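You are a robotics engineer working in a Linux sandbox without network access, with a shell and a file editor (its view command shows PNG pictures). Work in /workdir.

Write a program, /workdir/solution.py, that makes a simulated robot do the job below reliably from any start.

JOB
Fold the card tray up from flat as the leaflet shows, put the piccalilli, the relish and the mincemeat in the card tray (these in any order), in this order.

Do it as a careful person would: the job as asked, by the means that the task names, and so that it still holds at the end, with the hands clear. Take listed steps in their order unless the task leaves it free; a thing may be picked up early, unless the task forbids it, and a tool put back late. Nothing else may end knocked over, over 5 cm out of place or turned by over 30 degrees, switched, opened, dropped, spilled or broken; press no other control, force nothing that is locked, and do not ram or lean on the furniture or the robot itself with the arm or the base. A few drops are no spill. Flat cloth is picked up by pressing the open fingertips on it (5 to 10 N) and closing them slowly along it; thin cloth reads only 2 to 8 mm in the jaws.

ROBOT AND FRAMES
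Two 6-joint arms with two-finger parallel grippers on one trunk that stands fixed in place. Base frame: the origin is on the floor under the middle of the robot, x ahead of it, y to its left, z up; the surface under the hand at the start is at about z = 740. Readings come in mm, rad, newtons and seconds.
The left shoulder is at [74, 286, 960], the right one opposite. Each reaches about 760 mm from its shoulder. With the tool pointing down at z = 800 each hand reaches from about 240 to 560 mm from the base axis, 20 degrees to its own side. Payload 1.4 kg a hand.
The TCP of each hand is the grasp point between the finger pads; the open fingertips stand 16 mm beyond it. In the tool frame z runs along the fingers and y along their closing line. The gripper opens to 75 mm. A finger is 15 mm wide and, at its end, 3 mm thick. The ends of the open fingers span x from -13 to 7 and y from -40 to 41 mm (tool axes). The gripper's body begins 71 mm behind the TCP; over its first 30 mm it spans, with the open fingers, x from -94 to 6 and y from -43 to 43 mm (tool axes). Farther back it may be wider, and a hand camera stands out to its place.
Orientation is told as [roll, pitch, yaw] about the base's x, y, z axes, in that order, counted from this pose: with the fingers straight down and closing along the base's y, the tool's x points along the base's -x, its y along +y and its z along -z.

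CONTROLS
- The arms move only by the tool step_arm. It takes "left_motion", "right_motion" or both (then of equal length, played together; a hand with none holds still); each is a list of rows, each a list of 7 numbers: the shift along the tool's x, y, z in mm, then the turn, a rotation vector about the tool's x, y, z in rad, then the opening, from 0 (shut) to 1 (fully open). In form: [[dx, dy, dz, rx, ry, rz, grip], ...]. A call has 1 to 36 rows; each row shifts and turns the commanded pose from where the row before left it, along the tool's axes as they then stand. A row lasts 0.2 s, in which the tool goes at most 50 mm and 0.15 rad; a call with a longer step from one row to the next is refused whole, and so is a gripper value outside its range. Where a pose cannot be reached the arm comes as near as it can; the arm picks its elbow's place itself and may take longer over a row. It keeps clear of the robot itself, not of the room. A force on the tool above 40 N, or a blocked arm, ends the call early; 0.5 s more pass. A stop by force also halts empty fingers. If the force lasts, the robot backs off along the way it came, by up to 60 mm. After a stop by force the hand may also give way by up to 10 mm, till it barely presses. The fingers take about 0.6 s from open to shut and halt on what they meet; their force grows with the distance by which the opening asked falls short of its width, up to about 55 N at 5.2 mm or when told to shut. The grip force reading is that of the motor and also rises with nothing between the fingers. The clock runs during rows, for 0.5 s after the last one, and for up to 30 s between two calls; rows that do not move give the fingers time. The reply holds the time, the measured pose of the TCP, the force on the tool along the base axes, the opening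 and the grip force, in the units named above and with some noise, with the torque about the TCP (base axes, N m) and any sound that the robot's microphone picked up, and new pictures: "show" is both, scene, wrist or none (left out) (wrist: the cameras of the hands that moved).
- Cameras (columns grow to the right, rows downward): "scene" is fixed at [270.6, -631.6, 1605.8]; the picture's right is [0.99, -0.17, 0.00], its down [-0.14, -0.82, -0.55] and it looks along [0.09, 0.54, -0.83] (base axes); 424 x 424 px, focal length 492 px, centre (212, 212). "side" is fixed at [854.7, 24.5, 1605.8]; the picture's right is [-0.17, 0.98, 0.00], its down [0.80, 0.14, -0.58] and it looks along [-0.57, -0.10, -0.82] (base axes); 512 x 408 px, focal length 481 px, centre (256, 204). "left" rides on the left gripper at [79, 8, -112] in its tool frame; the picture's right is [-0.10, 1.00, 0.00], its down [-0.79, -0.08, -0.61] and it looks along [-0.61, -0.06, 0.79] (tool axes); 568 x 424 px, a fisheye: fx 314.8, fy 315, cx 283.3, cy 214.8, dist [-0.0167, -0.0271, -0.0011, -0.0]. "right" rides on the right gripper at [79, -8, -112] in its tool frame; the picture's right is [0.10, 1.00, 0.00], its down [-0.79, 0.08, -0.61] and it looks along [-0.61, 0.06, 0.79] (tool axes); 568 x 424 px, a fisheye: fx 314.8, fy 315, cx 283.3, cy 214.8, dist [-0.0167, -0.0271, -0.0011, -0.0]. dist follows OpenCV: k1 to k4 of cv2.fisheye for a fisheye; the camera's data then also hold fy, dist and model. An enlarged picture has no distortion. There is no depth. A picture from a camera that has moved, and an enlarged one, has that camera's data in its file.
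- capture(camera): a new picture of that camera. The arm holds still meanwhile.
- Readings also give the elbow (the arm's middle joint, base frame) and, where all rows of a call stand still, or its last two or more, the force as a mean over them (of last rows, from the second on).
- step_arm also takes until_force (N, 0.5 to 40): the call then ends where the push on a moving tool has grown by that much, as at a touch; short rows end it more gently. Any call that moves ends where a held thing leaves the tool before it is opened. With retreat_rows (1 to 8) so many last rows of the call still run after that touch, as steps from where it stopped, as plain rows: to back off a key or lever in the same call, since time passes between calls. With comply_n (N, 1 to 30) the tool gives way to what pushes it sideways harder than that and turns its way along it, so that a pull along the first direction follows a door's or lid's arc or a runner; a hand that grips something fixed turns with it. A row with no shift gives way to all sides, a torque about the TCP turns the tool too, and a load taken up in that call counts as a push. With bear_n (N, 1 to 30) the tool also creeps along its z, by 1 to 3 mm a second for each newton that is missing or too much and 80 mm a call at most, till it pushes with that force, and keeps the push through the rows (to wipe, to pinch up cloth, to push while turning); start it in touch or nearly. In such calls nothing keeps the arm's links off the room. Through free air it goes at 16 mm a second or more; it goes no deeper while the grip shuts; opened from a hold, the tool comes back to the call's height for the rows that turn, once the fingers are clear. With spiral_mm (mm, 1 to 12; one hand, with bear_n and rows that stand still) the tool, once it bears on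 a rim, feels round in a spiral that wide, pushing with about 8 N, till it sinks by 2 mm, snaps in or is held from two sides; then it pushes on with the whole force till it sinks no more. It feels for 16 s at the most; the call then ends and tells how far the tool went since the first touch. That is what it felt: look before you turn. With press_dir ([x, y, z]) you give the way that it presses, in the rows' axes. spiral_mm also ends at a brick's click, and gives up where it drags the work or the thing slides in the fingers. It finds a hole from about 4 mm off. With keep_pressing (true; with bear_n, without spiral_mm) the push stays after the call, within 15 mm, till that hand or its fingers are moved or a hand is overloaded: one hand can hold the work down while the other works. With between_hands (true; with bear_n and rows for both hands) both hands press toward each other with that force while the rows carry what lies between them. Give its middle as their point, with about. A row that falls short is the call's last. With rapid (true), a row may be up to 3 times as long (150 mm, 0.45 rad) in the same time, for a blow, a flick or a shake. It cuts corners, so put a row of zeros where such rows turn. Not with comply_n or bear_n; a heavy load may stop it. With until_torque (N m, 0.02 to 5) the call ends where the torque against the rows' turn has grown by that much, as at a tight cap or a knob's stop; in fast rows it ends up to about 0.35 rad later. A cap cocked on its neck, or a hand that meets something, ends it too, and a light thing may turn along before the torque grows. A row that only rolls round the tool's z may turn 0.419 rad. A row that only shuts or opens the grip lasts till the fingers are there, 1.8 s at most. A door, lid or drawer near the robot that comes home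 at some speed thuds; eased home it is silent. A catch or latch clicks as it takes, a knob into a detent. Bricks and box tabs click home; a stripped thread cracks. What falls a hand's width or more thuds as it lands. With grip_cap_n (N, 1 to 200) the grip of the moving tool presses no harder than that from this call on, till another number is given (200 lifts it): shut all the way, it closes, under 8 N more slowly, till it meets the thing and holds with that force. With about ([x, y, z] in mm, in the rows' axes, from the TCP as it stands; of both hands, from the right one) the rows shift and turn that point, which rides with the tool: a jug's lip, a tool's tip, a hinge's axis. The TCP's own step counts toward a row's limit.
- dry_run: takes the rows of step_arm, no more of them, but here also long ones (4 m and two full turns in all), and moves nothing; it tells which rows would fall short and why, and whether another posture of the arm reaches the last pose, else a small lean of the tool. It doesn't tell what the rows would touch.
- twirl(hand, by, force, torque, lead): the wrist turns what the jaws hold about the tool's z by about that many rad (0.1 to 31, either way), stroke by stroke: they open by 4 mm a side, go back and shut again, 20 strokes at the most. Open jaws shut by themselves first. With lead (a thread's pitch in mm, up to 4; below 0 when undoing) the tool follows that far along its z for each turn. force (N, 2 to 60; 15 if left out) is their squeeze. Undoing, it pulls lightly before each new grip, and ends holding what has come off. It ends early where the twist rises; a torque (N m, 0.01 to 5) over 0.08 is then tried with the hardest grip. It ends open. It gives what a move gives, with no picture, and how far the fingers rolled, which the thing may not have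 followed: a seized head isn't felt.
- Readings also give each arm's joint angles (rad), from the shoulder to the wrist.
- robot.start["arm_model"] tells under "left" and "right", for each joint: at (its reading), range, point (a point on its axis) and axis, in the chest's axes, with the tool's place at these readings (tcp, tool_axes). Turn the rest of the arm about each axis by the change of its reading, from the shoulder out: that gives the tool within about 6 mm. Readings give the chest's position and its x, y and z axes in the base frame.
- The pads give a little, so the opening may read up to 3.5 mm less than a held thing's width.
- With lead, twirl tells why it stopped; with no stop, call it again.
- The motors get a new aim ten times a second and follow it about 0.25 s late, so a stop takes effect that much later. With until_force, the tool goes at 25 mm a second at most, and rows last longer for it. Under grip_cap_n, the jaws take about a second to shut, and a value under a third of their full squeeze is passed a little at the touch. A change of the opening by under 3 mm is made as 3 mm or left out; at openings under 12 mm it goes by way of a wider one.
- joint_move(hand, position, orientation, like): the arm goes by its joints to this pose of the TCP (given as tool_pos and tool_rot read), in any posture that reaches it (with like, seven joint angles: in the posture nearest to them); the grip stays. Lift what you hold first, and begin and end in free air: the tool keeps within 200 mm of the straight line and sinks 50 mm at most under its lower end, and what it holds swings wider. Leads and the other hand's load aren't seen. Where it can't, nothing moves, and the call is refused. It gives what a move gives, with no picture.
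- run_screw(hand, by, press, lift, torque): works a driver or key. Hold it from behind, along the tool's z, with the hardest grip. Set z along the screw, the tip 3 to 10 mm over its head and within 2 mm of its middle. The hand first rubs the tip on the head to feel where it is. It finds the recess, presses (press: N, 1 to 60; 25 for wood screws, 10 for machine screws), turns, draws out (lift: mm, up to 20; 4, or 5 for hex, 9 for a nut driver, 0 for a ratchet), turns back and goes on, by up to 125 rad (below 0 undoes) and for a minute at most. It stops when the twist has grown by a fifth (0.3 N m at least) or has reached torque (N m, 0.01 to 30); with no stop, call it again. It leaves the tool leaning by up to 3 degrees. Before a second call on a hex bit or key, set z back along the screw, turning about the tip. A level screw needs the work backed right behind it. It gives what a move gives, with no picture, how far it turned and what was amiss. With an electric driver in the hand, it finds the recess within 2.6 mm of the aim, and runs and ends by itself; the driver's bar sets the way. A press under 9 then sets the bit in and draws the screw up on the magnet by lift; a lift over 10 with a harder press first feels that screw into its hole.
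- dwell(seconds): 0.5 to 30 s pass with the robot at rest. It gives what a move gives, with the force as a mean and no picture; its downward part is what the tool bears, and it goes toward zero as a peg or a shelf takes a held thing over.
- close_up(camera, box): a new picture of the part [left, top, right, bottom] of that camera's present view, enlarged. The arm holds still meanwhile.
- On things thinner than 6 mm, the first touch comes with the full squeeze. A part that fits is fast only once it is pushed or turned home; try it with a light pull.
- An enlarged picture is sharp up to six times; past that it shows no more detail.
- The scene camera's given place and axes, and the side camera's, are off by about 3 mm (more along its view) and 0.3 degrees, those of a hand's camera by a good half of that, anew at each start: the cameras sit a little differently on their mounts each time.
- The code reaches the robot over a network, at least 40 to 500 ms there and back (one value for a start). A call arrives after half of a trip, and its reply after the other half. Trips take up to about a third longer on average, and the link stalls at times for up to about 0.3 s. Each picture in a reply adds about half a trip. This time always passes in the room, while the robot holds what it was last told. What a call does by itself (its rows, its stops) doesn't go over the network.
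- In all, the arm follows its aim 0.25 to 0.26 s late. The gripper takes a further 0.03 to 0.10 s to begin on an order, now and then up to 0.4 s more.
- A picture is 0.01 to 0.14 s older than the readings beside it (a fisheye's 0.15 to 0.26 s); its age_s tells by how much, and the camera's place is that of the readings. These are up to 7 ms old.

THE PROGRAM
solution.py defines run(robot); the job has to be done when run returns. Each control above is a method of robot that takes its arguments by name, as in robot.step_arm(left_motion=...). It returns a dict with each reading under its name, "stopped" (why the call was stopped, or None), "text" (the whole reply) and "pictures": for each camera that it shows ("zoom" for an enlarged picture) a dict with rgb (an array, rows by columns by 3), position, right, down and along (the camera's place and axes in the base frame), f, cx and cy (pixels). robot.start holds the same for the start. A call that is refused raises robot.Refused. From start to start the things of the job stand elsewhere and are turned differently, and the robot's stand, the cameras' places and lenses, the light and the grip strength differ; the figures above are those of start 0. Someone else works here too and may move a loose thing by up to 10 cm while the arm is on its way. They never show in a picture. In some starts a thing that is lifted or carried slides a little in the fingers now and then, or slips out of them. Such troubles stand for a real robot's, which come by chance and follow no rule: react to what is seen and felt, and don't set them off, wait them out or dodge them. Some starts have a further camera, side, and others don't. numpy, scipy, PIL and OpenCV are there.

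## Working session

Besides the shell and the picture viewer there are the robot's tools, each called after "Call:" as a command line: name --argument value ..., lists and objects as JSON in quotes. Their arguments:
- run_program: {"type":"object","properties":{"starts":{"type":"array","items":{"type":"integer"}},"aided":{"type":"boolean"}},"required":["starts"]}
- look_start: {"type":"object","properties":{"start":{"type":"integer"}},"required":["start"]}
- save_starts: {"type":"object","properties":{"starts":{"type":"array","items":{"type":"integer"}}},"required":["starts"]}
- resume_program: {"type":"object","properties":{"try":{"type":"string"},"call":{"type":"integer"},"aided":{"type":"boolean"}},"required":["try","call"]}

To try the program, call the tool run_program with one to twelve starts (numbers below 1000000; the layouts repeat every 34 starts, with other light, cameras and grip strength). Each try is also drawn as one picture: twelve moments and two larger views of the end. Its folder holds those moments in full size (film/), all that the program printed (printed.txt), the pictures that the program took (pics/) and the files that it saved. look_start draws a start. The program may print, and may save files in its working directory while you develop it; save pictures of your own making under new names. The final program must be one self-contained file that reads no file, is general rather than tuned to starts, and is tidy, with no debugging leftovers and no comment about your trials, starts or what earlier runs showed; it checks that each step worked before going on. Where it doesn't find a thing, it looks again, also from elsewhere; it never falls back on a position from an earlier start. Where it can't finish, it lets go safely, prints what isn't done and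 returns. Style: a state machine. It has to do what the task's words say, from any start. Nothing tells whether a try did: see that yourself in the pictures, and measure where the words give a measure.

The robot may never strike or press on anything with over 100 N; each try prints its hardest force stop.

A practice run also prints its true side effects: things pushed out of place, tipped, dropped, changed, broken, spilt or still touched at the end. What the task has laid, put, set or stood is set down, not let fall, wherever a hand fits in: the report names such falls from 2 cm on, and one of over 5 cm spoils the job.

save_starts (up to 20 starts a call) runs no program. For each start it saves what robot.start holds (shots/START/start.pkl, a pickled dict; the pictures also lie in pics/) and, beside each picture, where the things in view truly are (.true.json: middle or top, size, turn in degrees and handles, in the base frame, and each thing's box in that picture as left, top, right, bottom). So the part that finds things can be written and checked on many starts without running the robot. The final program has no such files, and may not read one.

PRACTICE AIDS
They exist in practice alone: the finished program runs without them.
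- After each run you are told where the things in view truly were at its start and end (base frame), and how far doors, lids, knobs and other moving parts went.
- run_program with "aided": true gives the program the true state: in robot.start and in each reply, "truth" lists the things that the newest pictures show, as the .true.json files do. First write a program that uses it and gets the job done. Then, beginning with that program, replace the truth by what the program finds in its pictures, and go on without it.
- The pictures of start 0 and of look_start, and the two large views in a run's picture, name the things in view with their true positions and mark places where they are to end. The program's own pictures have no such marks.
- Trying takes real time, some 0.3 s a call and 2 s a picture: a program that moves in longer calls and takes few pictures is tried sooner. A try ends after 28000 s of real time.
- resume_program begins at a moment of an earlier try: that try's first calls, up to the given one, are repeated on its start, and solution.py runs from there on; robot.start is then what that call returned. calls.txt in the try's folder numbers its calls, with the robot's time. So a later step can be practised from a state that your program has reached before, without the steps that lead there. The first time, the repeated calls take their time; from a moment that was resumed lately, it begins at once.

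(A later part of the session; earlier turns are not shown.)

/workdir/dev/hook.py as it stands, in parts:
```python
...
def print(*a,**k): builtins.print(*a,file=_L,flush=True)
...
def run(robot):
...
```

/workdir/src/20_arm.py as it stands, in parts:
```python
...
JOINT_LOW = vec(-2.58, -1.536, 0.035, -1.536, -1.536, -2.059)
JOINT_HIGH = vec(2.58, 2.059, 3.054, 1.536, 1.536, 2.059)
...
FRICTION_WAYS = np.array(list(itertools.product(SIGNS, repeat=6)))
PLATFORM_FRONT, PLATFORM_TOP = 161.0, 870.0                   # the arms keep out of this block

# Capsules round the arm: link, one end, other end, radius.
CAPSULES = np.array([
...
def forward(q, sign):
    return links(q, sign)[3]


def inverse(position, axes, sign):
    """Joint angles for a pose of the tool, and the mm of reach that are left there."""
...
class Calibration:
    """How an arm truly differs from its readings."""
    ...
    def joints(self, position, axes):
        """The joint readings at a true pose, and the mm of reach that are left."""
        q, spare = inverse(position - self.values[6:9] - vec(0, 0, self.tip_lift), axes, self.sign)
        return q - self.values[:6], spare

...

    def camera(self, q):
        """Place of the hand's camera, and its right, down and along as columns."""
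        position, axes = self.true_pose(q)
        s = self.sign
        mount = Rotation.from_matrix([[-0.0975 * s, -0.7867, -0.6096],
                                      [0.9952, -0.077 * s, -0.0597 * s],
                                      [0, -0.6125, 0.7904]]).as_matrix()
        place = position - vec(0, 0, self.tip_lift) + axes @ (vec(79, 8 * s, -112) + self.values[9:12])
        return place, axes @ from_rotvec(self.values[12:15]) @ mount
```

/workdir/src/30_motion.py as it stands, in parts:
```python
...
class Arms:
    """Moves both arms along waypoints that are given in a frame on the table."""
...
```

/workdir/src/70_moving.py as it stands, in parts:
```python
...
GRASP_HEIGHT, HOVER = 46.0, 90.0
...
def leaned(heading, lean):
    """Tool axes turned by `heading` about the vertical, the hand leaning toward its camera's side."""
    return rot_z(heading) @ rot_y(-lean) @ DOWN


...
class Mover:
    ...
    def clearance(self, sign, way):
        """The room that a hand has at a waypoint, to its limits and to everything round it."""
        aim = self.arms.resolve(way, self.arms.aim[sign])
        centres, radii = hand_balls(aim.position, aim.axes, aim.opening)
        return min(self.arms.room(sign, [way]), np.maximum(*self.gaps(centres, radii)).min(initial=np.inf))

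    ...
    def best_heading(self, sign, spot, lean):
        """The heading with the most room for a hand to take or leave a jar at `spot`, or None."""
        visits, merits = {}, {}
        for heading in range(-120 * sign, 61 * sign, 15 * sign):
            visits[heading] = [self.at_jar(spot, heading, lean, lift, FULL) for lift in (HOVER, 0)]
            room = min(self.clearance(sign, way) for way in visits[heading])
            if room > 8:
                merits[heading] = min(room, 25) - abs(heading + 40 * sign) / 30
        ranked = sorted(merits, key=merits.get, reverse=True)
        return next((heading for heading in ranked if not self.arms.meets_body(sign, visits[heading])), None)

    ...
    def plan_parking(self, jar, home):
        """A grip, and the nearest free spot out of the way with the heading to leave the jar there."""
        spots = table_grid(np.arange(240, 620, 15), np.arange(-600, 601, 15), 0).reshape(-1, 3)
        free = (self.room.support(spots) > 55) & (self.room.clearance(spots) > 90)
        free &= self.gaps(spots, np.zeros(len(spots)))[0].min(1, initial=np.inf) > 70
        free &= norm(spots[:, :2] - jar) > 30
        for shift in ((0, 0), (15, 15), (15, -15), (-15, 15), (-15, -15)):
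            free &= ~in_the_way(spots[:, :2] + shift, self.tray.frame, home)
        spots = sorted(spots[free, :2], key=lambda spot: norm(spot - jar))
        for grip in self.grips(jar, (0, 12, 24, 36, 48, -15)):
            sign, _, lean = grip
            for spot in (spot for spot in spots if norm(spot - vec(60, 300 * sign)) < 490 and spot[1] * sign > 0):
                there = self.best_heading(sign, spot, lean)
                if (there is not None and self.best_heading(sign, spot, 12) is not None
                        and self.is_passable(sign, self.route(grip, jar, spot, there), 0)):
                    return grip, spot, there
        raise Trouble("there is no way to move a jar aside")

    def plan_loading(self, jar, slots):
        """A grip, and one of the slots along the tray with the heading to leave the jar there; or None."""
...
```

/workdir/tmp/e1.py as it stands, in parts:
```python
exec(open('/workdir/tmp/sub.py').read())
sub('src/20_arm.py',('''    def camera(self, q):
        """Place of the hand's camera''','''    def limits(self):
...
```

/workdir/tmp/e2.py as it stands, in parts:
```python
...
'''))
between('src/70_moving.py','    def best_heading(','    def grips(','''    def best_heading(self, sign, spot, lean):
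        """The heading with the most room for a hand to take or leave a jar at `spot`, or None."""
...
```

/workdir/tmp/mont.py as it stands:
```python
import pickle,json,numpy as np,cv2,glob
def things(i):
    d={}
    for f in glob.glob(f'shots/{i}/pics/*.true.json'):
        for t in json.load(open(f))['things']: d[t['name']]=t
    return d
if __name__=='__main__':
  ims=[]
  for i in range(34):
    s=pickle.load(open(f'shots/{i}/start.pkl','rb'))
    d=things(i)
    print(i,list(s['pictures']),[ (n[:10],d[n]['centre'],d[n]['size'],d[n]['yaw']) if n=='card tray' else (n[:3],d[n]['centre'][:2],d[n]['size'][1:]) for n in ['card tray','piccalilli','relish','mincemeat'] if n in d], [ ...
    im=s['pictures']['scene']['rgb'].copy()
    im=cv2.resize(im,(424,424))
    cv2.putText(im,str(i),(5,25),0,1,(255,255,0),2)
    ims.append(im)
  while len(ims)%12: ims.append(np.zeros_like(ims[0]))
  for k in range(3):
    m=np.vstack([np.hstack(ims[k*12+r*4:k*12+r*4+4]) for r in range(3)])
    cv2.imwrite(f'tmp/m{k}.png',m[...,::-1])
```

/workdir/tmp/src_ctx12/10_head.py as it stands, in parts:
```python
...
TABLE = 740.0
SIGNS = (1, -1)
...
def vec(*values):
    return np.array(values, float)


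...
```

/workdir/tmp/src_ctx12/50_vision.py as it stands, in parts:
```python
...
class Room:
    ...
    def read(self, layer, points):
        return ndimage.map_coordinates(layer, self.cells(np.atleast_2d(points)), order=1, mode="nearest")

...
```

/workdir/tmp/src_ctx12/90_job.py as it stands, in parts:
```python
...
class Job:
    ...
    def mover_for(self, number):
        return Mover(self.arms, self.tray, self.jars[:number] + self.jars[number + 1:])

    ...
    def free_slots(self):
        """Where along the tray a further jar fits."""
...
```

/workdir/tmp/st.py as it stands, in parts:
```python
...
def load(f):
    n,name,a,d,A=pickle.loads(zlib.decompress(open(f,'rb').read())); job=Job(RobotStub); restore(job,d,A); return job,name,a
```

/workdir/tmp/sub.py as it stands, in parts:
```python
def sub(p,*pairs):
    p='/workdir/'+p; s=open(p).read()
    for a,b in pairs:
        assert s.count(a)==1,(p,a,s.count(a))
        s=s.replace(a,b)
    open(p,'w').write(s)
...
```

```bash
cd /workdir; cat tmp/st.py; cat dev/hook.py; cat tmp/dev.sh tmp/build.sh; cat tmp/sub.py; nproc
```

```text
exec(open('/workdir/tmp/ev.py').read().split("if __na"+"me__")[0])
h=open('/workdir/dev/hook.py').read(); exec(h[h.index('def enc('):h.index('def jars_text')])
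class RobotStub: start=pickle.load(open('/workdir/shots/0/start.pkl','rb'))
def load(f):
    n,name,a,d,A=pickle.loads(zlib.decompress(open(f,'rb').read())); job=Job(RobotStub); restore(job,d,A); return job,name,a


# ======== dev hook
import pickle, builtins, base64, zlib, time, traceback
np.set_printoptions(precision=1,suppress=True,linewidth=200)
_L=open('log.txt','w')
def print(*a,**k): builtins.print(*a,file=_L,flush=True)
OPT=dict(truth_hinges=False,stop=None,resume=None,verbose=False,save_views=True,first=None)
class Spy:
    def __init__(s,r): s.r=r; s.n=0; s.truth={}; s.start=r.start; s.Refused=r.Refused; s.pics=[]; s.note(r.start); s.t=0
    def note(s,r):
        for x in r.get('truth') or []: s.truth[x['name']]=x
        s.t=r.get('t',s.t if hasattr(s,'t') else 0)
    def __getattr__(s,name):
        def call(**k):
            s.n+=1; r=getattr(s.r,name)(**k); s.note(r)
            x=[l[:110] for l in r['text'].split('\n') if l and not l.startswith(('stops so','t:','left_','right_','chest','left joints','right joints','stopped','picture','truth','left:','right:'))]
            if r.get("stopped") or (x and name!="capture" and (name!="dry_run" or "body" in r["text"])): print('   #%d'%s.n,name,(r.get('stopped') or '')[:110],*x)
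            return r
        return call
def true_tray(spy,ref=None):
    T=spy.truth
    if 'card tray' not in T: return None
    t=T['card tray']; ref=0 if ref is None else ref; yaw=(t['yaw']-90-ref+90)%180-90+ref; flip=abs((t['yaw']-90-yaw+180)%360-180)<90
    f={'front':'back','back':'front','left':'right','right':'left'} if flip else {}
    g=lambda n:T.get('card tray '+' '.join(f.get(w,w) for w in n.split()),{'now':np.nan})['now']
    return Tray([*t['centre'][:2],yaw,g('back wall'),g('front wall')]+[g(f'{e} {s} ear') for e in('left','right') for s in('back','front')]+[g(f'{e} {n}') for e in('left','right') for n in('outer wall','wall top','inner wall')])
def fmt(v):
    r=lambda a:' '.join('%.0f'%x for x in a)
    return f'{v[0]:.0f},{v[1]:.0f},{v[2]:.1f} W {r(v[3:5])} E {r(v[5:9])} L {r(v[9:12])} R {r(v[12:15])}'
_fit=fit_tray; _pic=Arms.picture; _move=Arms.move
def picture(self,sign):
    p=self.robot.capture(camera=HANDS[sign])['pictures'][HANDS[sign]]; v=self.last_view=View(p,self.joints(sign),self.calibration[sign])
    v.raw={k:(cv2.imencode('.png',x)[1] if k=='rgb' else x) for k,x in p.items()}; return v
Arms.picture=picture
def raw(views): return [(v.raw,v.joints,v.calibration.sign,v.calibration.values.copy(),v.calibration.tip_lift) for v in views]
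def fit_tray(views,expected,*a,**k):
    spy=JOB.arms.robot; t0=time.time(); tray,share=_fit(views,expected,*a,**k); T=true_tray(spy,tray.values[2])
    if OPT['save_views']: pickle.dump((raw(views),expected.values,None if T is None else T.values,tray.values),open('look%03d.pkl'%spy.n,'wb'))
    if T is None: print('   fit',fmt(tray.values),'%.2f'%share)
    else:
        e=tray.values-T.values; print('   true',fmt(T.values),'| err',e[:3],{i:round(x) for i,x in enumerate(e) if i>2 and abs(x)>(1.5 if i<5 else 7)},'%.2f'%share,'tilt',spy.truth['card tray']['tilt'])
        if OPT['truth_hinges']: tray=tray.but(slice(3,15),np.where(np.isnan(T.values[3:]),tray.values[3:],T.values[3:])); share=1
    return tray,share
_call=Arms.call
def status(self,hands):
    spy=self.robot; s='   #%d '%spy.n
    for g in hands:
        A=self.aim[g]; p=self.where(g); s+=f"{HANDS[g][0]} {p.round()} e{(p-self.frame.from_base(A.position+A.axes@A.tip)).round()} F{self.force(g).round()} w{self.width(g):.0f} g{self.grip_force(g):.0f} "
    if spy.truth and OPT.get('peek',True):
        spy.note(spy.r.capture(camera=HANDS[list(hands)[0]])); spy.n+=1; s+='\n        '+fmt(true_tray(spy,self.frame.yaw).values)+' t%d'%spy.truth['card tray']['tilt']
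    print(s)
PEND=None
def call(self,*a,**k):
    global PEND
    if PEND and PEND[0]: status(self,PEND[1])
    if PEND: PEND[0]=True
    _call(self,*a,**k)
Arms.call=call
def move(self,ways,*a,**k):
    global ROWS_PER_CALL,PEND
    split=LABEL in OPT.get('split',()) or STATE in OPT.get('split',()); ROWS_PER_CALL=OPT.get('rows',3) if split else 36
    PEND=[False,list(ways)] if split else None
    try: _move(self,ways,*a,**k)
    finally: PEND=None
    v=OPT['verbose']
    if split or v and (STATE in v or LABEL in v): status(self,ways)
Arms.move=move
_hover=Mover.hover
def hover(self,jar,grip):
    r=_hover(self,jar,grip); spy=self.arms.robot
    pickle.dump((raw([self.arms.last_view]),jar,grip,jars_text(JOB)),open('hover%03d.pkl'%spy.n,'wb'))
    if r is None or norm(r-jar)>8: print('   hover',jar,grip,'saw',r)
    return r
Mover.hover=hover
def enc(x):
    if isinstance(x,Frame): return ('F',astuple(x))
    return ('N',x.__name__,hasattr(x,'__self__')) if callable(x) else x
def dec(job,x):
    if isinstance(x,tuple) and x and x[0]=='F': return Frame(*x[1])
    if isinstance(x,tuple) and x and x[0]=='N': return getattr(job,x[1]) if x[2] else globals()[x[1]]
    return x
def snapshot(job):
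    d=dict(job.__dict__); d.pop('survey',None); a=d.pop('arms'); A={k:v for k,v in a.__dict__.items() if k not in('robot','reply','surroundings','last_view')}
    if job.tuned: d['batches']=[]
    d['batches']=[(astuple(f),[(s.view.joints,s.view.calibration.sign,s.place,s.axes,s.weights) for s in S]) for f,S in d['batches']]
    d['tray']=job.tray and job.tray.values; d['home']=job.home and astuple(job.home); d['room']={k:v.astype(np.float16) for k,v in a.surroundings.__dict__.items()}
    d['tries']={tuple(map(enc,k)):v for k,v in job.tries.items()}
    A['frame']=astuple(A['frame']); A['calibration']={s:(c.values,c.tip_lift) for s,c in A['calibration'].items()}; A['aim']={s:dict(x.__dict__) for s,x in A['aim'].items()}
    return d,A
def restore(job,d,A):
    a=job.arms; a.__dict__.update(A); a.frame=Frame(*A['frame']); a.calibration={s:Calibration(s,*c) for s,c in A['calibration'].items()}; a.aim={s:Aim(**x) for s,x in A['aim'].items()}
    job.__dict__.update(d); job.tray=Tray(d['tray']); job.home=Frame(*d['home']); room=Room.__new__(Room); room.__dict__.update({k:v.astype(float) for k,v in d['room'].items()}); del job.room
    a.surroundings=room; job.tries=collections.Counter({tuple(dec(job,x) for x in k):v for k,v in d['tries'].items()})
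    def view(q,s): v=View.__new__(View); v.joints=q; v.calibration=a.calibration[s]; return v
    job.batches=[(Frame(*f),[Sighting(view(q,s),*r) for q,s,*r in S]) for f,S in d['batches']]
def jars_text(job):
    T=job.arms.robot.truth; s=str(np.array(job.jars).round().astype(int).tolist()).replace(' ','')
    return s+' true '+' '.join('%d,%d,%d'%(*T[n]['centre'][:2],T[n]['centre'][2]-775)+(' TILT%d'%T[n]['tilt'] if T[n]['tilt']>2 else '') for n in('piccalilli','relish','mincemeat') if n in T) if T else s
def wrap(name):
    f=getattr(Job,name)
    def g(self,*a):
        global STATE,LABEL
        spy=self.arms.robot; label=(a[0].__name__,*[x for x in a[1:] if not isinstance(x,Frame)]) if name=='fold' else (name,*a); STATE=label[0]; LABEL=label
        if name not in('decide','look'):
            print('@%d t%.0f'%(spy.n,spy.t),*label)
            if self.home: open('state%03d.pkl'%spy.n,'wb').write(zlib.compress(pickle.dumps((spy.n,name,tuple(map(enc,a)),*snapshot(self)))))
            if name=='recover' and OPT.get('no_recover'): return None
            SEEN[label]+=1
            if label[0] in OPT.get('once',()) and SEEN[label]>1: return None
            if SEEN[label]>OPT.get('most',9) and name not in('recover','seek_jars'): return None
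            if OPT['stop'] and label[:len(OPT['stop'])]==OPT['stop']: return None
        r=f(self,*a)
        if name=='survey' and self.home: print('   blank',fmt(self.tray.values)[:16],'home',astuple(self.home),'jars',jars_text(self))
        if name=='seek_jars' or name=='look' and self.loaded(): print('   jars',jars_text(self))
        if name=='tune':
            C=self.arms.calibration; fr,S=self.batches[-1]
            print('   res',np.array([norm(s.view.camera()[0]+200*s.view.camera()[1][:,2]-self.tray.frame.to_base(s.place+200*s.axes[:,2])) for s in S]).max().round(1),len(S),'lift',np.array([C[s].tip_lift for s in SIGNS]))
        return r
    g.__name__=name; setattr(Job,name,g)
LABEL=None; SEEN=collections.Counter()
for _n in 'survey seek_jars look tune decide drag fold park load recover finish stand_up'.split():
    if hasattr(Job,_n): wrap(_n)
def run(robot):
    global JOB,STATE
    STATE=''; spy=Spy(robot)
    if OPT['resume']:
        n,name,a,d,A=pickle.loads(zlib.decompress(base64.b64decode(OPT['resume']))); spy.n=n
        spy.start=spy.dwell(seconds=.5); JOB=Job(spy); restore(JOB,d,A); nxt=OPT['first'] or (name,*[dec(JOB,x) for x in a])
        JOB.survey=lambda:(getattr(JOB,nxt[0]),*nxt[1:])
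    else: JOB=Job(spy)
    try: JOB.run()
    except SystemExit: pass
    except Exception: print(traceback.format_exc()); raise
    print('end #%d t%.0f'%(spy.n,spy.t),'clicks',JOB.arms.clicks)
#!/bin/bash
# dev.sh "opt=..,opt=.." [statefile] [extra.py]
cd /workdir; cat src/*.py dev/hook.py > solution.py; echo "OPT.update($1)" >> solution.py
if [ -n "$2" ]; then echo "OPT['resume']='$(base64 -w0 $2)'" >> solution.py; fi
if [ -n "$3" ]; then cat $3 >> solution.py; fi
python3 -m py_compile solution.py
#!/bin/bash
cd /workdir; cat src/*.py "$@" > solution.py; python3 -m py_compile solution.py
def sub(p,*pairs):
    p='/workdir/'+p; s=open(p).read()
    for a,b in pairs:
        assert s.count(a)==1,(p,a,s.count(a))
        s=s.replace(a,b)
    open(p,'w').write(s)
def between(p,a,b,new):
    p='/workdir/'+p; s=open(p).read(); i=s.index(a); j=s.index(b,i) if b else len(s); open(p,'w').write(s[:i]+new+s[j:])
2
```

```bash
cd /workdir; cp -r src tmp/src_ctx13; python3 - <<'E'
exec(open('tmp/sub.py').read())
sub('src/20_arm.py',
("""PLATFORM_FRONT, PLATFORM_TOP = 161.0, 870.0                   # the arms keep out of this block
""","""PLATFORM_FRONT, PLATFORM_TOP = 161.0, 870.0                   # the arms keep out of this block
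MIDDLE_POSTURE = vec(0, 0.5, 1.4, np.pi - 1.9, 0, 0)          # here the TCP is where it is read
"""),
("""    def camera(self, q):
""","""    def slack(self, position, axes):
        \"\"\"About how many mm the true arm keeps from full stretch and from its stops, near which it goes astray.\"\"\"
        (q, spare), zeros = self.joints(position, axes), self.values[:6]
        position, axes = forward(q + zeros, self.sign)
        shift = forward(MIDDLE_POSTURE, self.sign)[0] - forward(MIDDLE_POSTURE + zeros, self.sign)[0]
        q, true_spare = inverse(position + shift, axes, self.sign)
        return min(spare - 8, true_spare, 200 * (q - JOINT_LOW).min(), 200 * (JOINT_HIGH - q).min())

    def camera(self, q):
"""))
E
cat > tmp/k1.py <<'E'
exec(open('/workdir/tmp/st.py').read())
# max distance from shoulder axis vs lean & zero offset with slack>=12 and hover
for z in (-5,0,5):
  for sign in (-1,):
    C=Calibration(sign); C.values[3]=np.radians(z); C.values[6:9]=forward(MIDDLE_POSTURE,sign)[0]-forward(MIDDLE_POSTURE+C.values[:6],sign)[0]
    out=[]
    for lean in (0,12,24,36,48,58):
        ok=[d for d in range(300,800,2) if all(C.slack(vec(60+d,300*sign,TABLE+GRASP_HEIGHT+l),leaned(0,lean))>12 for l in (0,HOVER))]
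        ok0=[d for d in range(300,800,2) if all(C.slack(vec(60+d,300*sign,TABLE+GRASP_HEIGHT+l),leaned(0,lean))>0 for l in (0,HOVER))]
        out.append('%d:%d..%d(%d)'%(lean,min(ok),max(ok),max(ok0)))
    print(z,out)
import json,glob
exec(open('/workdir/tmp/mont.py').read().split("if __na"+"me__")[0])
D=[]
for i in range(34):
    T=things(i)
    for n in ('piccalilli','relish','mincemeat'):
        try:
            c=T[n]['centre']; D.append((round(min(np.hypot(c[0]-60,c[1]-300*s) for s in SIGNS)),i,n[:3]))
        except Exception as e: print(i,n,e)
print(sorted(D)[::-1][:30])
E
python3 tmp/k1.py
```

```text
-5 ['0:300..426(438)', '12:300..476(488)', '24:300..528(540)', '36:300..582(594)', '48:300..632(644)', '58:302..668(680)']
0 ['0:300..446(458)', '12:300..496(508)', '24:300..548(562)', '36:300..602(614)', '48:300..652(664)', '58:302..690(702)']
5 ['0:300..454(464)', '12:300..504(516)', '24:300..556(570)', '36:300..610(622)', '48:300..660(672)', '58:302..698(710)']
[(637, 29, 'rel'), (635, 33, 'min'), (632, 16, 'min'), (623, 5, 'rel'), (612, 16, 'rel'), (595, 8, 'min'), (581, 17, 'rel'), (577, 16, 'pic'), (563, 28, 'min'), (560, 19, 'min'), (537, 7, 'min'), (535, 32, 'min'), (534, 21, 'min'), (532, 17, 'min'), (517, 24, 'min'), (517, 0, 'rel'), (511, 30, 'rel'), (511, 22, 'rel'), (506, 9, 'rel'), (506, 5, 'min'), (505, 31, 'min'), (503, 4, 'min'), (500, 12, 'min'), (493, 14, 'pic'), (486, 32, 'rel'), (481, 28, 'rel'), (479, 1, 'rel'), (475, 12, 'rel'), (466, 27, 'min'), (466, 15, 'pic')]
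```

```bash
cd /workdir; python3 - <<'E'
exec(open('tmp/sub.py').read())
sub('src/70_moving.py',
("""            room = min(self.clearance(sign, way) for way in visits[heading])
            if room > 8:
""","""            room = min(self.clearance(sign, way) for way in visits[heading])
            above_jar = vec(*spot, TABLE + GRASP_HEIGHT + HOVER)
            if room > 8 and self.arms.calibration[sign].slack(above_jar, leaned(heading, lean)) > 10:
"""),
("(0, 12, 24, 36, 48, -15)","(0, 12, 24, 36, 48, 58, -15)"))
E
cat > tmp/k2.py <<'E'
exec(open('/workdir/tmp/st.py').read())
import glob,time
Arms.meets_body=lambda *a:False
from multiprocessing import Pool
def f(run):
    S=sorted(glob.glob(run+'/state*.pkl')); out=run[-12:]
    for s in S:
        job,name,a=load(s)
        if name not in('park','load'): continue
        m=job.mover_for(a[0]); t=time.time()
        try:
            if name=='park': p=m.plan_parking(job.jars[a[0]],job.home)
            else: p=m.plan_loading(job.jars[a[0]],job.free_slots())
        except Trouble as e: p=None
        out+=' | %s %s %s'%(name[0],job.jars[a[0]].round().astype(int),p and p[0])
    return out
if __name__=='__main__':
    for l in Pool(2).map(f,sorted(glob.glob('/workdir/runs/103_*'))+sorted(glob.glob('/workdir/runs/098_*'))): print(l[:330])
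E
time python3 tmp/k2.py
```

```text
/103_start19 | p [ 279 -184] (-1, 45, 0) | p [248 276] (1, -45, 0) | l [ 540 -225] (-1, 120, 0) | l [ 604 -151] None | l [255 360] (1, -45, 0)
/103_start24 | p [ 566 -355] (-1, 45, 24) | p [302 161] (1, -45, 0) | p [ 334 -368] (-1, 45, 0) | l [ 540 -390] (-1, 90, 0) | l [ 330 -420] (-1, 45, 0) | l [345 420] (1, -45, 0)
/103_start36 | p [ 314 -362] (-1, 45, 0) | p [ 493 -388] (-1, 45, 0) | p [444 312] (1, -45, 0) | l [ 525 -390] (-1, 90, 0) | l [ 315 -420] (-1, 45, 0) | l [450 405] (1, -45, 0)
/103_start39 | p [418 298] (1, -45, 0) | p [ 575 -262] (-1, 45, 24) | l [ 540 -315] (-1, 90, 0) | l [420 405] (1, -45, 0) | p [ 691 -356] (-1, 15, 48) | l [ 540 -360] (-1, 90, 0)
/103_start41 | p [ 595 -227] (-1, 45, 24) | p [412 313] (1, -45, 0) | p [ 469 -339] (-1, 75, 0) | l [ 540 -315] (-1, 75, 0) | l [420 405] (1, -45, 0) | l [ 525 -420] (-1, 60, 0)
/103_start45 | p [292  10] (1, -45, 0) | p [317 -84] (-1, 45, 0) | p [ 423 -184] (-1, 45, 0) | p [280 296] (1, -45, 0) | l [ 540 -300] (-1, 90, 0) | l [ 525 -405] (-1, 60, 0) | l [285 435] (1, -45, 0)
/103_start50 | p [629   9] (-1, 45, 48) | p [617 121] (1, -15, 36) | p [ 665 -202] (-1, 45, 48) | p [ 664 -204] (-1, 45, 48) | p [ 664 -204] (-1, 45, 48) | l [ 664 -205] None
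/103_start55 | p [364 446] (1, -45, 0) | p [ 361 -107] (-1, 45, 0) | l [ 593 -249] (-1, 30, 24) | l [ 540 -330] (-1, 90, 0) | l [345 480] (1, -45, 0)
/103_start60 | p [446 484] (1, -45, 0) | p [ 491 -133] (-1, 90, 0) | p [ 497 -240] (-1, 60, 0) | l [ 540 -330] (-1, 90, 0) | l [ 525 -435] (-1, 75, 0) | l [465 525] (1, -45, 0)
/103_start63 | p [ 462 -226] (-1, 45, 0) | p [ 689 -184] (-1, 15, 48) | l [ 540 -315] (-1, 75, 0) | l [ 525 -420] (-1, 75, 0) | l [425 472] (1, -45, 0)
/103_start64 | p [ 461 -148] (-1, 45, 0) | p [469 373] (1, -45, 0) | l [ 581 -286] (-1, 45, 24) | l [ 525 -375] (-1, 60, 0) | l [465 405] (1, -45, 0)
/103_start67 | p [430 331] (1, -45, 0) | p [ 480 -300] (-1, 45, 0) | l [ 540 -315] (-1, 90, 0) | p [ 673 -191] (-1, 30, 48) | l [ 766 -171] None
/098_start18 | p [457 427] (1, -45, 0) | p [ 492 -115] (-1, 105, 0) | p [ 358 -162] (-1, 45, 0) | l [ 540 -300] (-1, 105, 0) | l [ 330 -420] (-1, 45, 0) | l [450 465] (1, -45, 0)
/098_start19 | p [ 279 -184] (-1, 45, 0) | p [249 276] (1, -45, 0) | p [ 204 -247] (-1, 30, 0) | p [ 204 -248] (-1, 30, 0) | p [ 204 -249] (-1, 30, 0)
/098_start22 | p [ 402 -346] (-1, 45, 0) | p [427 281] (1, -45, 0) | l [420 405] (1, -45, 0) | l [ 405 -435] (-1, 45, 0) | l [ 561 -406] (-1, 45, 24)
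/098_start23 | p [ 315 -173] (-1, 45, 0) | p [ 310 -271] (-1, 45, 0) | l [ 540 -225] (-1, 90, 0) | l [ 315 -420] (-1, 45, 0) | l [286 486] (1, -45, 0) | l [230 453] (1, -45, 0)
/098_start24 | p [ 566 -355] (-1, 45, 24) | p [302 161] (1, -45, 0) | p [ 335 -369] (-1, 45, 0) | l [ 540 -390] (-1, 90, 0) | l [ 539 -389] (-1, 75, 0) | l [ 539 -389] (-1, 75, 0) | l [ 539 -389] (-1, 75, 0) | l [ 539 -389] (-1, 75, 0)
/098_start25 | p [ 433 -291] (-1, 30, 0) | p [467 373] (1, -45, 0) | l [ 520 -360] (-1, 60, 0) | l [ 405 -435] (-1, 45, 0) | l [466 408] (1, -45, 0) | l [ 407 -438] (-1, 45, 12)
/098_start27 | p [514 219] (1, -75, 0) | p [ 393 -365] (-1, 45, 0) | l [ 535 -312] (-1, 60, 0) | l [ 390 -465] (-1, 45, 0) | l [510 360] (1, -60, 0)
/098_start28 | p [344 247] (1, -45, 0) | p [ 605 -171] (-1, 30, 36) | l [ 537 -321] (-1, 90, 0) | l [ 525 -420] (-1, 75, 0) | l [345 420] (1, -45, 0) | l [420 398] (1, -45, 0)
/098_start31 | p [465  11] (1, -45, 24) | p [ 457 -144] (-1, 45, 0) | l [ 540 -285] (-1, 90, 0) | l [ 534 -287] (-1, 90, 0) | l [ 535 -287] (-1, 90, 0) | l [ 502 -197] (-1, 60, 0) | l [486 382] (1, -45, 0) | l [392 422] (1, -45, 0) | l [301 420] (1, -45, 0)
/098_start32 | p [ 541 -267] (-1, 90, 0) | p [ 542 -267] (-1, 90, 0) | p [431 292] (1, -45, 0) | l [ 540 -330] (-1, 75, 0) | l [435 405] (1, -45, 0) | l [ 575 -430] (-1, 30, 24)
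real	0m7.319s
user	0m13.400s
sys	0m0.333s
```

```bash
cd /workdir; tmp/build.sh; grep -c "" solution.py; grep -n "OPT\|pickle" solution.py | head
```

```text
1931
```

Call:
run_program --starts '[50,100,101,102,103,104,105,106,107,108,109,110]'

```text
start 50: the program ran to its end; ended at 1097 s after 487 calls; force stops 0; side effects: none; picture: runs/106_start50/film.png
truly, at the start (base frame, mm): card tray middle [423.0, -80.0, 741.0], turned -88.0 degrees; piccalilli middle [611.0, 129.0, 775.0], turned -23.0 degrees; card tray inside top [427.0, -80.0, 743.0], turned -88.0 degrees; relish middle [663.0, -196.0, 775.0], turned 135.0 degrees; mincemeat middle [625.0, 16.0, 775.0], turned 20.0 degrees; card tray left front ear middle [338.0, 51.0, 741.0], turned to -0.0 degrees (shut 90.0, open 0.0); card tray left inner wall middle [415.0, 112.0, 741.0], turned to -0.0 degrees (shut 90.0, open 0.0); card tray left wall top middle [416.0, 85.0, 741.0], turned to -0.0 degrees (shut 90.0, open 0.0); card tray left outer wall middle [417.0, 58.0, 741.0], turned to 0.0 degrees (shut 90.0, open 0.0); card tray right front ear middle [349.0, -217.0, 741.0], turned to 0.0 degrees (shut 90.0, open 0.0); card tray front wall middle [342.0, -83.0, 741.0], turned to -0.0 degrees (shut 90.0, open 0.0); card tray left back ear middle [496.0, 58.0, 741.0], turned to 0.0 degrees (shut 90.0, open 0.0); card tray right outer wall middle [428.0, -217.0, 741.0], turned to 0.0 degrees (shut 90.0, open 0.0); card tray right wall top middle [429.0, -244.0, 741.0], turned to -0.0 degrees (shut 90.0, open 0.0); card tray right inner wall middle [431.0, -271.0, 741.0], turned to -0.0 degrees (shut 90.0, open 0.0); card tray back wall middle [503.0, -76.0, 741.0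], turned to -0.0 degrees (shut 90.0, open 0.0)
truly, at the end (base frame, mm): card tray middle [396.0, 28.0, 741.0], turned -99.0 degrees; piccalilli middle [407.0, 92.0, 778.0], turned -62.0 degrees; card tray inside top [400.0, 28.0, 743.0], turned -99.0 degrees; relish middle [397.0, 26.0, 778.0], turned 140.0 degrees; mincemeat middle [385.0, -33.0, 778.0], turned 25.0 degrees; card tray left wall top middle [414.0, 137.0, 790.0], turned to 87.0 degrees (shut 90.0, open 0.0); card tray right wall top middle [378.0, -80.0, 790.0], turned to 88.5 degrees (shut 90.0, open 0.0); card tray left outer wall middle [415.0, 140.0, 766.0], turned to 89.4 degrees (shut 90.0, open 0.0); card tray right outer wall middle [378.0, -84.0, 766.0], turned to 89.4 degrees (shut 90.0, open 0.0); card tray left inner wall middle [413.0, 133.0, 766.0], turned to 92.2 degrees (shut 90.0, open 0.0); card tray left front ear middle [382.0, 142.0, 764.0], turned to 89.5 degrees (shut 90.0, open 0.0); card tray left back ear middle [446.0, 132.0, 764.0], turned to 89.5 degrees (shut 90.0, open 0.0); card tray right inner wall middle [379.0, -77.0, 766.0], turned to 90.7 degrees (shut 90.0, open 0.0); card tray right front ear middle [347.0, -75.0, 764.0], turned to 89.5 degrees (shut 90.0, open 0.0); card tray right back ear middle [410.0, -86.0, 764.0], turned to 89.5 degrees (shut 90.0, open 0.0); card tray front wall middle [340.0, 38.0, 766.0], turned to 90.1 degrees (shut 90.0, open 0.0)
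truly, parts that move: card tray left front ear turns from 90 (shut) to 0 (open) degrees: -0 at the start, -12.5 to 164.6 on the way, 89.5 at the end; card tray left inner wall turns from 90 (shut) to 0 (open) degrees: -0 at the start, -0.1 to 130.3 on the way, 92.2 at the end; card tray left wall top turns from 90 (shut) to 0 (open) degrees: -0 at the start, -0.6 to 88.6 on the way, 87 at the end; card tray left outer wall turns from 90 (shut) to 0 (open) degrees: 0 at the start, -0.4 to 90.8 on the way, 89.4 at the end; card tray right front ear turns from 90 (shut) to 0 (open) degrees: 0 at the start, -12.5 to 162.9 on the way, 89.5 at the end; card tray front wall turns from 90 (shut) to 0 (open) degrees: -0 at the start, -0 to 140.5 on the way, 90.1 at the end; card tray left back ear turns from 90 (shut) to 0 (open) degrees: 0 at the start, -12.6 to 147.8 on the way, 89.5 at the end; card tray right outer wall turns from 90 (shut) to 0 (open) degrees: 0 at the start, -0.4 to 90.7 on the way, 89.4 at the end
Done: the tray is folded and holds the three jars.

start 100: the program ran to its end; ended at 1089 s after 468 calls; force stops 0; side effects: none; picture: runs/106_start100/film.png
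truly, at the start (base frame, mm): card tray middle [471.0, -13.0, 741.0], turned 87.0 degrees; piccalilli middle [434.0, 292.0, 775.0], turned -58.0 degrees; card tray inside top [467.0, -13.0, 743.0], turned 87.0 degrees; relish middle [545.0, -265.0, 775.0], turned 161.0 degrees; mincemeat middle [580.0, -426.0, 775.0], turned 22.0 degrees; card tray right back ear middle [399.0, 125.0, 741.0], turned to -0.0 degrees (shut 90.0, open 0.0); card tray left back ear middle [384.0, -143.0, 741.0], turned to 0.0 degrees (shut 90.0, open 0.0); card tray left inner wall middle [460.0, -205.0, 741.0], turned to -0.0 degrees (shut 90.0, open 0.0); card tray left wall top middle [462.0, -178.0, 741.0], turned to -0.0 degrees (shut 90.0, open 0.0); card tray left outer wall middle [463.0, -151.0, 741.0], turned to 0.0 degrees (shut 90.0, open 0.0); card tray back wall middle [390.0, -9.0, 741.0], turned to -0.0 degrees (shut 90.0, open 0.0); card tray right outer wall middle [479.0, 124.0, 741.0], turned to 0.0 degrees (shut 90.0, open 0.0); card tray right wall top middle [480.0, 151.0, 741.0], turned to -0.0 degrees (shut 90.0, open 0.0); card tray right inner wall middle [482.0, 178.0, 741.0], turned to -0.0 degrees (shut 90.0, open 0.0); card tray left front ear middle [542.0, -152.0, 741.0], turned to -0.0 degrees (shut 90.0, open 0.0); card tray right front ear middle [558.0, 116.0, 741.0], turned to 0.0 degrees (shut 90.0, open 0.0)
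truly, at the end (base frame, mm): card tray middle [397.0, -16.0, 741.0], turned 80.0 degrees; piccalilli middle [407.0, 46.0, 778.0], turned -114.0 degrees; card tray inside top [393.0, -15.0, 743.0], turned 80.0 degrees; relish middle [387.0, -76.0, 778.0], turned 153.0 degrees; mincemeat middle [396.0, -22.0, 778.0], turned 72.0 degrees; card tray left wall top middle [379.0, -124.0, 790.0], turned to 88.1 degrees (shut 90.0, open 0.0); card tray right wall top middle [415.0, 93.0, 790.0], turned to 87.3 degrees (shut 90.0, open 0.0); card tray left outer wall middle [378.0, -128.0, 766.0], turned to 89.4 degrees (shut 90.0, open 0.0); card tray left inner wall middle [379.0, -121.0, 766.0], turned to 91.1 degrees (shut 90.0, open 0.0); card tray left back ear middle [347.0, -119.0, 764.0], turned to 89.5 degrees (shut 90.0, open 0.0); card tray left front ear middle [411.0, -130.0, 764.0], turned to 89.5 degrees (shut 90.0, open 0.0); card tray right outer wall middle [416.0, 96.0, 766.0], turned to 89.4 degrees (shut 90.0, open 0.0); card tray right inner wall middle [414.0, 89.0, 766.0], turned to 91.9 degrees (shut 90.0, open 0.0); card tray right front ear middle [447.0, 88.0, 764.0], turned to 89.5 degrees (shut 90.0, open 0.0); card tray right back ear middle [383.0, 98.0, 764.0], turned to 89.5 degrees (shut 90.0, open 0.0); card tray back wall middle [341.0, -6.0, 766.0], turned to 89.4 degrees (shut 90.0, open 0.0)
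truly, parts that move: card tray right back ear turns from 90 (shut) to 0 (open) degrees: -0 at the start, -13.4 to 164.4 on the way, 89.5 at the end; card tray left back ear turns from 90 (shut) to 0 (open) degrees: 0 at the start, -13.4 to 164.2 on the way, 89.5 at the end; card tray left inner wall turns from 90 (shut) to 0 (open) degrees: -0 at the start, -0 to 134 on the way, 91.1 at the end; card tray left wall top turns from 90 (shut) to 0 (open) degrees: -0 at the start, -1 to 89.6 on the way, 88.1 at the end; card tray left outer wall turns from 90 (shut) to 0 (open) degrees: 0 at the start, -0.1 to 90.7 on the way, 89.4 at the end; card tray back wall turns from 90 (shut) to 0 (open) degrees: -0 at the start, -0 to 140.9 on the way, 89.4 at the end; card tray right outer wall turns from 90 (shut) to 0 (open) degrees: 0 at the start, -0.3 to 90.7 on the way, 89.4 at the end; card tray right wall top turns from 90 (shut) to 0 (open) degrees: -0 at the start, -0.2 to 88.8 on the way, 87.3 at the end
Done: the tray is folded and holds the three jars.

start 101: the program ran to its end; ended at 983 s after 442 calls; force stops 0; side effects: none; picture: runs/106_start101/film.png
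truly, at the start (base frame, mm): card tray middle [526.0, 78.0, 741.0], turned -97.0 degrees; piccalilli middle [442.0, 331.0, 775.0], turned 66.0 degrees; card tray inside top [530.0, 78.0, 743.0], turned -97.0 degrees; relish middle [490.0, -299.0, 775.0], turned -32.0 degrees; mincemeat middle [686.0, -191.0, 775.0], turned 73.0 degrees; card tray front wall middle [446.0, 88.0, 741.0], turned to -0.0 degrees (shut 90.0, open 0.0); card tray left front ear middle [465.0, 222.0, 741.0], turned to -0.0 degrees (shut 90.0, open 0.0); card tray right front ear middle [430.0, -45.0, 741.0], turned to 0.0 degrees (shut 90.0, open 0.0); card tray left outer wall middle [544.0, 214.0, 741.0], turned to 0.0 degrees (shut 90.0, open 0.0); card tray left wall top middle [547.0, 242.0, 741.0], turned to -0.0 degrees (shut 90.0, open 0.0); card tray left inner wall middle [551.0, 268.0, 741.0], turned to -0.0 degrees (shut 90.0, open 0.0); card tray right outer wall middle [508.0, -58.0, 741.0], turned to 0.0 degrees (shut 90.0, open 0.0); card tray right wall top middle [505.0, -85.0, 741.0], turned to -0.0 degrees (shut 90.0, open 0.0); card tray back wall middle [606.0, 68.0, 741.0], turned to -0.0 degrees (shut 90.0, open 0.0); card tray right inner wall middle [501.0, -112.0, 741.0], turned to -0.0 degrees (shut 90.0, open 0.0); card tray left back ear middle [622.0, 201.0, 741.0], turned to 0.0 degrees (shut 90.0, open 0.0)
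truly, at the end (base frame, mm): card tray middle [394.0, -13.0, 741.0], turned -99.0 degrees; piccalilli middle [404.0, 49.0, 778.0], turned -4.0 degrees; card tray inside top [398.0, -14.0, 743.0], turned -99.0 degrees; relish middle [384.0, -73.0, 778.0], turned 4.0 degrees; mincemeat middle [394.0, -14.0, 778.0], turned 78.0 degrees; card tray right wall top middle [376.0, -122.0, 790.0], turned to 87.6 degrees (shut 90.0, open 0.0); card tray left wall top middle [412.0, 96.0, 790.0], turned to 87.4 degrees (shut 90.0, open 0.0); card tray right outer wall middle [376.0, -125.0, 766.0], turned to 89.4 degrees (shut 90.0, open 0.0); card tray right inner wall middle [377.0, -118.0, 766.0], turned to 91.5 degrees (shut 90.0, open 0.0); card tray right back ear middle [408.0, -127.0, 764.0], turned to 89.5 degrees (shut 90.0, open 0.0); card tray right front ear middle [345.0, -116.0, 764.0], turned to 89.5 degrees (shut 90.0, open 0.0); card tray left outer wall middle [413.0, 99.0, 766.0], turned to 89.4 degrees (shut 90.0, open 0.0); card tray left back ear middle [444.0, 90.0, 764.0], turned to 89.5 degrees (shut 90.0, open 0.0); card tray left inner wall middle [412.0, 92.0, 766.0], turned to 91.7 degrees (shut 90.0, open 0.0); card tray left front ear middle [381.0, 101.0, 764.0], turned to 89.5 degrees (shut 90.0, open 0.0); card tray back wall middle [450.0, -22.0, 766.0], turned to 89.4 degrees (shut 90.0, open 0.0)
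truly, parts that move: card tray front wall turns from 90 (shut) to 0 (open) degrees: -0 at the start, -0 to 140.2 on the way, 89.4 at the end; card tray left front ear turns from 90 (shut) to 0 (open) degrees: -0 at the start, -11.8 to 163.6 on the way, 89.5 at the end; card tray right front ear turns from 90 (shut) to 0 (open) degrees: 0 at the start, -11.8 to 164.3 on the way, 89.5 at the end; card tray left outer wall turns from 90 (shut) to 0 (open) degrees: 0 at the start, -0.5 to 90.7 on the way, 89.4 at the end; card tray left wall top turns from 90 (shut) to 0 (open) degrees: -0 at the start, -0.2 to 89 on the way, 87.4 at the end; card tray left inner wall turns from 90 (shut) to 0 (open) degrees: -0 at the start, -0 to 123.9 on the way, 91.7 at the end; card tray right outer wall turns from 90 (shut) to 0 (open) degrees: 0 at the start, -0.6 to 90.7 on the way, 89.4 at the end; card tray right wall top turns from 90 (shut) to 0 (open) degrees: -0 at the start, -0.5 to 89.1 on the way, 87.6 at the end
Done: the tray is folded and holds the three jars.

start 102: the program ran to its end; ended at 1000 s after 439 calls; force stops 0; side effects: none; picture: runs/106_start102/film.png
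truly, at the start (base frame, mm): card tray middle [395.0, -37.0, 741.0], turned -125.0 degrees; piccalilli middle [326.0, 249.0, 775.0], turned -35.0 degrees; card tray inside top [399.0, -40.0, 743.0], turned -125.0 degrees; relish middle [576.0, -337.0, 775.0], turned -11.0 degrees; mincemeat middle [370.0, -399.0, 775.0], turned 14.0 degrees; card tray right inner wall middle [286.0, -195.0, 741.0], turned to -0.0 degrees (shut 90.0, open 0.0); card tray right wall top middle [301.0, -173.0, 741.0], turned to -0.0 degrees (shut 90.0, open 0.0); card tray right back ear middle [384.0, -193.0, 741.0], turned to -0.0 degrees (shut 90.0, open 0.0); card tray right outer wall middle [317.0, -150.0, 741.0], turned to 0.0 degrees (shut 90.0, open 0.0); card tray front wall middle [329.0, 9.0, 741.0], turned to -0.0 degrees (shut 90.0, open 0.0); card tray left front ear middle [407.0, 118.0, 741.0], turned to -0.0 degrees (shut 90.0, open 0.0); card tray right front ear middle [254.0, -103.0, 741.0], turned to 0.0 degrees (shut 90.0, open 0.0); card tray left outer wall middle [474.0, 76.0, 741.0], turned to 0.0 degrees (shut 90.0, open 0.0); card tray left wall top middle [489.0, 98.0, 741.0], turned to -0.0 degrees (shut 90.0, open 0.0); card tray back wall middle [462.0, -83.0, 741.0], turned to -0.0 degrees (shut 90.0, open 0.0); card tray left inner wall middle [505.0, 120.0, 741.0], turned to -0.0 degrees (shut 90.0, open 0.0)
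truly, at the end (base frame, mm): card tray middle [383.0, -9.0, 741.0], turned -101.0 degrees; piccalilli middle [395.0, 51.0, 778.0], turned -91.0 degrees; card tray inside top [387.0, -10.0, 743.0], turned -101.0 degrees; relish middle [370.0, -69.0, 778.0], turned 23.0 degrees; mincemeat middle [383.0, -10.0, 778.0], turned 48.0 degrees; card tray right wall top middle [363.0, -117.0, 790.0], turned to 87.2 degrees (shut 90.0, open 0.0); card tray left wall top middle [404.0, 99.0, 790.0], turned to 87.5 degrees (shut 90.0, open 0.0); card tray right outer wall middle [363.0, -121.0, 766.0], turned to 89.4 degrees (shut 90.0, open 0.0); card tray right back ear middle [395.0, -123.0, 764.0], turned to 89.5 degrees (shut 90.0, open 0.0); card tray right inner wall middle [364.0, -114.0, 766.0], turned to 91.9 degrees (shut 90.0, open 0.0); card tray left outer wall middle [404.0, 103.0, 766.0], turned to 89.4 degrees (shut 90.0, open 0.0); card tray right front ear middle [332.0, -111.0, 764.0], turned to 89.5 degrees (shut 90.0, open 0.0); card tray left back ear middle [435.0, 93.0, 764.0], turned to 89.5 degrees (shut 90.0, open 0.0); card tray left inner wall middle [403.0, 96.0, 766.0], turned to 91.6 degrees (shut 90.0, open 0.0); card tray left front ear middle [372.0, 105.0, 764.0], turned to 89.5 degrees (shut 90.0, open 0.0); card tray back wall middle [439.0, -19.0, 766.0], turned to 89.4 degrees (shut 90.0, open 0.0)
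truly, parts that move: card tray right inner wall turns from 90 (shut) to 0 (open) degrees: -0 at the start, -0 to 132.9 on the way, 91.9 at the end; card tray right wall top turns from 90 (shut) to 0 (open) degrees: -0 at the start, -2 to 88.8 on the way, 87.2 at the end; card tray right back ear turns from 90 (shut) to 0 (open) degrees: -0 at the start, -11.2 to 144.2 on the way, 89.5 at the end; card tray right outer wall turns from 90 (shut) to 0 (open) degrees: 0 at the start, -0.2 to 90.7 on the way, 89.4 at the end; card tray front wall turns from 90 (shut) to 0 (open) degrees: -0 at the start, -0 to 137.3 on the way, 89.4 at the end; card tray left front ear turns from 90 (shut) to 0 (open) degrees: -0 at the start, -5.8 to 163.5 on the way, 89.5 at the end; card tray right front ear turns from 90 (shut) to 0 (open) degrees: 0 at the start, -5.8 to 163.2 on the way, 89.5 at the end; card tray left outer wall turns from 90 (shut) to 0 (open) degrees: 0 at the start, -0.4 to 91.6 on the way, 89.4 at the end
Done: the tray is folded and holds the three jars.

start 103: the program ran to its end; ended at 1066 s after 420 calls; force stops 0; side effects: none; picture: runs/106_start103/film.png
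truly, at the start (base frame, mm): card tray middle [371.0, -20.0, 741.0], turned 58.0 degrees; piccalilli middle [398.0, 399.0, 775.0], turned -40.0 degrees; card tray inside top [368.0, -17.0, 743.0], turned 58.0 degrees; relish middle [539.0, -308.0, 775.0], turned 57.0 degrees; mincemeat middle [387.0, -218.0, 775.0], turned -10.0 degrees; card tray left front ear middle [367.0, -176.0, 741.0], turned to -0.0 degrees (shut 90.0, open 0.0); card tray left outer wall middle [298.0, -136.0, 741.0], turned to 0.0 degrees (shut 90.0, open 0.0); card tray left wall top middle [284.0, -159.0, 741.0], turned to -0.0 degrees (shut 90.0, open 0.0); card tray left inner wall middle [269.0, -182.0, 741.0], turned to -0.0 degrees (shut 90.0, open 0.0); card tray right back ear middle [375.0, 136.0, 741.0], turned to -0.0 degrees (shut 90.0, open 0.0); card tray front wall middle [439.0, -62.0, 741.0], turned to -0.0 degrees (shut 90.0, open 0.0); card tray left back ear middle [233.0, -92.0, 741.0], turned to 0.0 degrees (shut 90.0, open 0.0); card tray back wall middle [303.0, 23.0, 741.0], turned to -0.0 degrees (shut 90.0, open 0.0); card tray right outer wall middle [444.0, 97.0, 741.0], turned to 0.0 degrees (shut 90.0, open 0.0); card tray right wall top middle [459.0, 120.0, 741.0], turned to -0.0 degrees (shut 90.0, open 0.0); card tray right inner wall middle [473.0, 143.0, 741.0], turned to -0.0 degrees (shut 90.0, open 0.0)
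truly, at the end (base frame, mm): card tray middle [384.0, -14.0, 741.0], turned 81.0 degrees; piccalilli middle [397.0, 47.0, 778.0], turned -92.0 degrees; relish middle [373.0, -72.0, 778.0], turned 49.0 degrees; mincemeat middle [383.0, -14.0, 778.0], turned 25.0 degrees; card tray left wall top middle [366.0, -122.0, 790.0], turned to 86.8 degrees (shut 90.0, open 0.0); card tray right wall top middle [402.0, 95.0, 790.0], turned to 88.5 degrees (shut 90.0, open 0.0); card tray left outer wall middle [365.0, -126.0, 766.0], turned to 89.4 degrees (shut 90.0, open 0.0); card tray right outer wall middle [402.0, 98.0, 766.0], turned to 89.4 degrees (shut 90.0, open 0.0); card tray left inner wall middle [366.0, -119.0, 766.0], turned to 92.3 degrees (shut 90.0, open 0.0); card tray left back ear middle [334.0, -117.0, 764.0], turned to 89.5 degrees (shut 90.0, open 0.0); card tray left front ear middle [398.0, -127.0, 764.0], turned to 89.5 degrees (shut 90.0, open 0.0); card tray right front ear middle [433.0, 90.0, 764.0], turned to 89.5 degrees (shut 90.0, open 0.0); card tray right inner wall middle [401.0, 91.0, 766.0], turned to 90.6 degrees (shut 90.0, open 0.0); card tray right back ear middle [370.0, 100.0, 764.0], turned to 89.5 degrees (shut 90.0, open 0.0); card tray back wall middle [328.0, -4.0, 766.0], turned to 89.4 degrees (shut 90.0, open 0.0); card tray front wall middle [440.0, -23.0, 766.0], turned to 89.4 degrees (shut 90.0, open 0.0)
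truly, parts that move: card tray left front ear turns from 90 (shut) to 0 (open) degrees: -0 at the start, -10.3 to 148.4 on the way, 89.5 at the end; card tray left outer wall turns from 90 (shut) to 0 (open) degrees: 0 at the start, -0.1 to 90.7 on the way, 89.4 at the end; card tray left wall top turns from 90 (shut) to 0 (open) degrees: -0 at the start, -1.6 to 88.3 on the way, 86.8 at the end; card tray left inner wall turns from 90 (shut) to 0 (open) degrees: -0 at the start, -0.1 to 129.5 on the way, 92.3 at the end; card tray right back ear turns from 90 (shut) to 0 (open) degrees: -0 at the start, -13.2 to 163.5 on the way, 89.5 at the end; card tray front wall turns from 90 (shut) to 0 (open) degrees: -0 at the start, -0 to 139.5 on the way, 89.4 at the end; card tray left back ear turns from 90 (shut) to 0 (open) degrees: 0 at the start, -13.2 to 163.6 on the way, 89.5 at the end; card tray back wall turns from 90 (shut) to 0 (open) degrees: -0 at the start, -0 to 140.9 on the way, 89.4 at the end
Done: the tray is folded and holds the three jars.

start 104: the program ran to its end; ended at 1084 s after 486 calls; force stops 0; side effects: none; picture: runs/106_start104/film.png
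truly, at the start (base frame, mm): card tray middle [433.0, -54.0, 741.0], turned 94.0 degrees; piccalilli middle [446.0, 307.0, 775.0], turned -116.0 degrees; card tray inside top [429.0, -54.0, 743.0], turned 94.0 degrees; relish middle [494.0, -391.0, 775.0], turned -99.0 degrees; mincemeat middle [315.0, -364.0, 775.0], turned -59.0 degrees; card tray right back ear middle [345.0, 75.0, 741.0], turned to -0.0 degrees (shut 90.0, open 0.0); card tray left back ear middle [363.0, -194.0, 741.0], turned to 0.0 degrees (shut 90.0, open 0.0); card tray right outer wall middle [424.0, 83.0, 741.0], turned to 0.0 degrees (shut 90.0, open 0.0); card tray right wall top middle [422.0, 110.0, 741.0], turned to -0.0 degrees (shut 90.0, open 0.0); card tray right inner wall middle [420.0, 137.0, 741.0], turned to -0.0 degrees (shut 90.0, open 0.0); card tray back wall middle [353.0, -60.0, 741.0], turned to -0.0 degrees (shut 90.0, open 0.0); card tray left wall top middle [445.0, -219.0, 741.0], turned to -0.0 degrees (shut 90.0, open 0.0); card tray left inner wall middle [446.0, -245.0, 741.0], turned to -0.0 degrees (shut 90.0, open 0.0); card tray left outer wall middle [443.0, -191.0, 741.0], turned to 0.0 degrees (shut 90.0, open 0.0); card tray right front ear middle [503.0, 85.0, 741.0], turned to 0.0 degrees (shut 90.0, open 0.0); card tray left front ear middle [522.0, -183.0, 741.0], turned to -0.0 degrees (shut 90.0, open 0.0)
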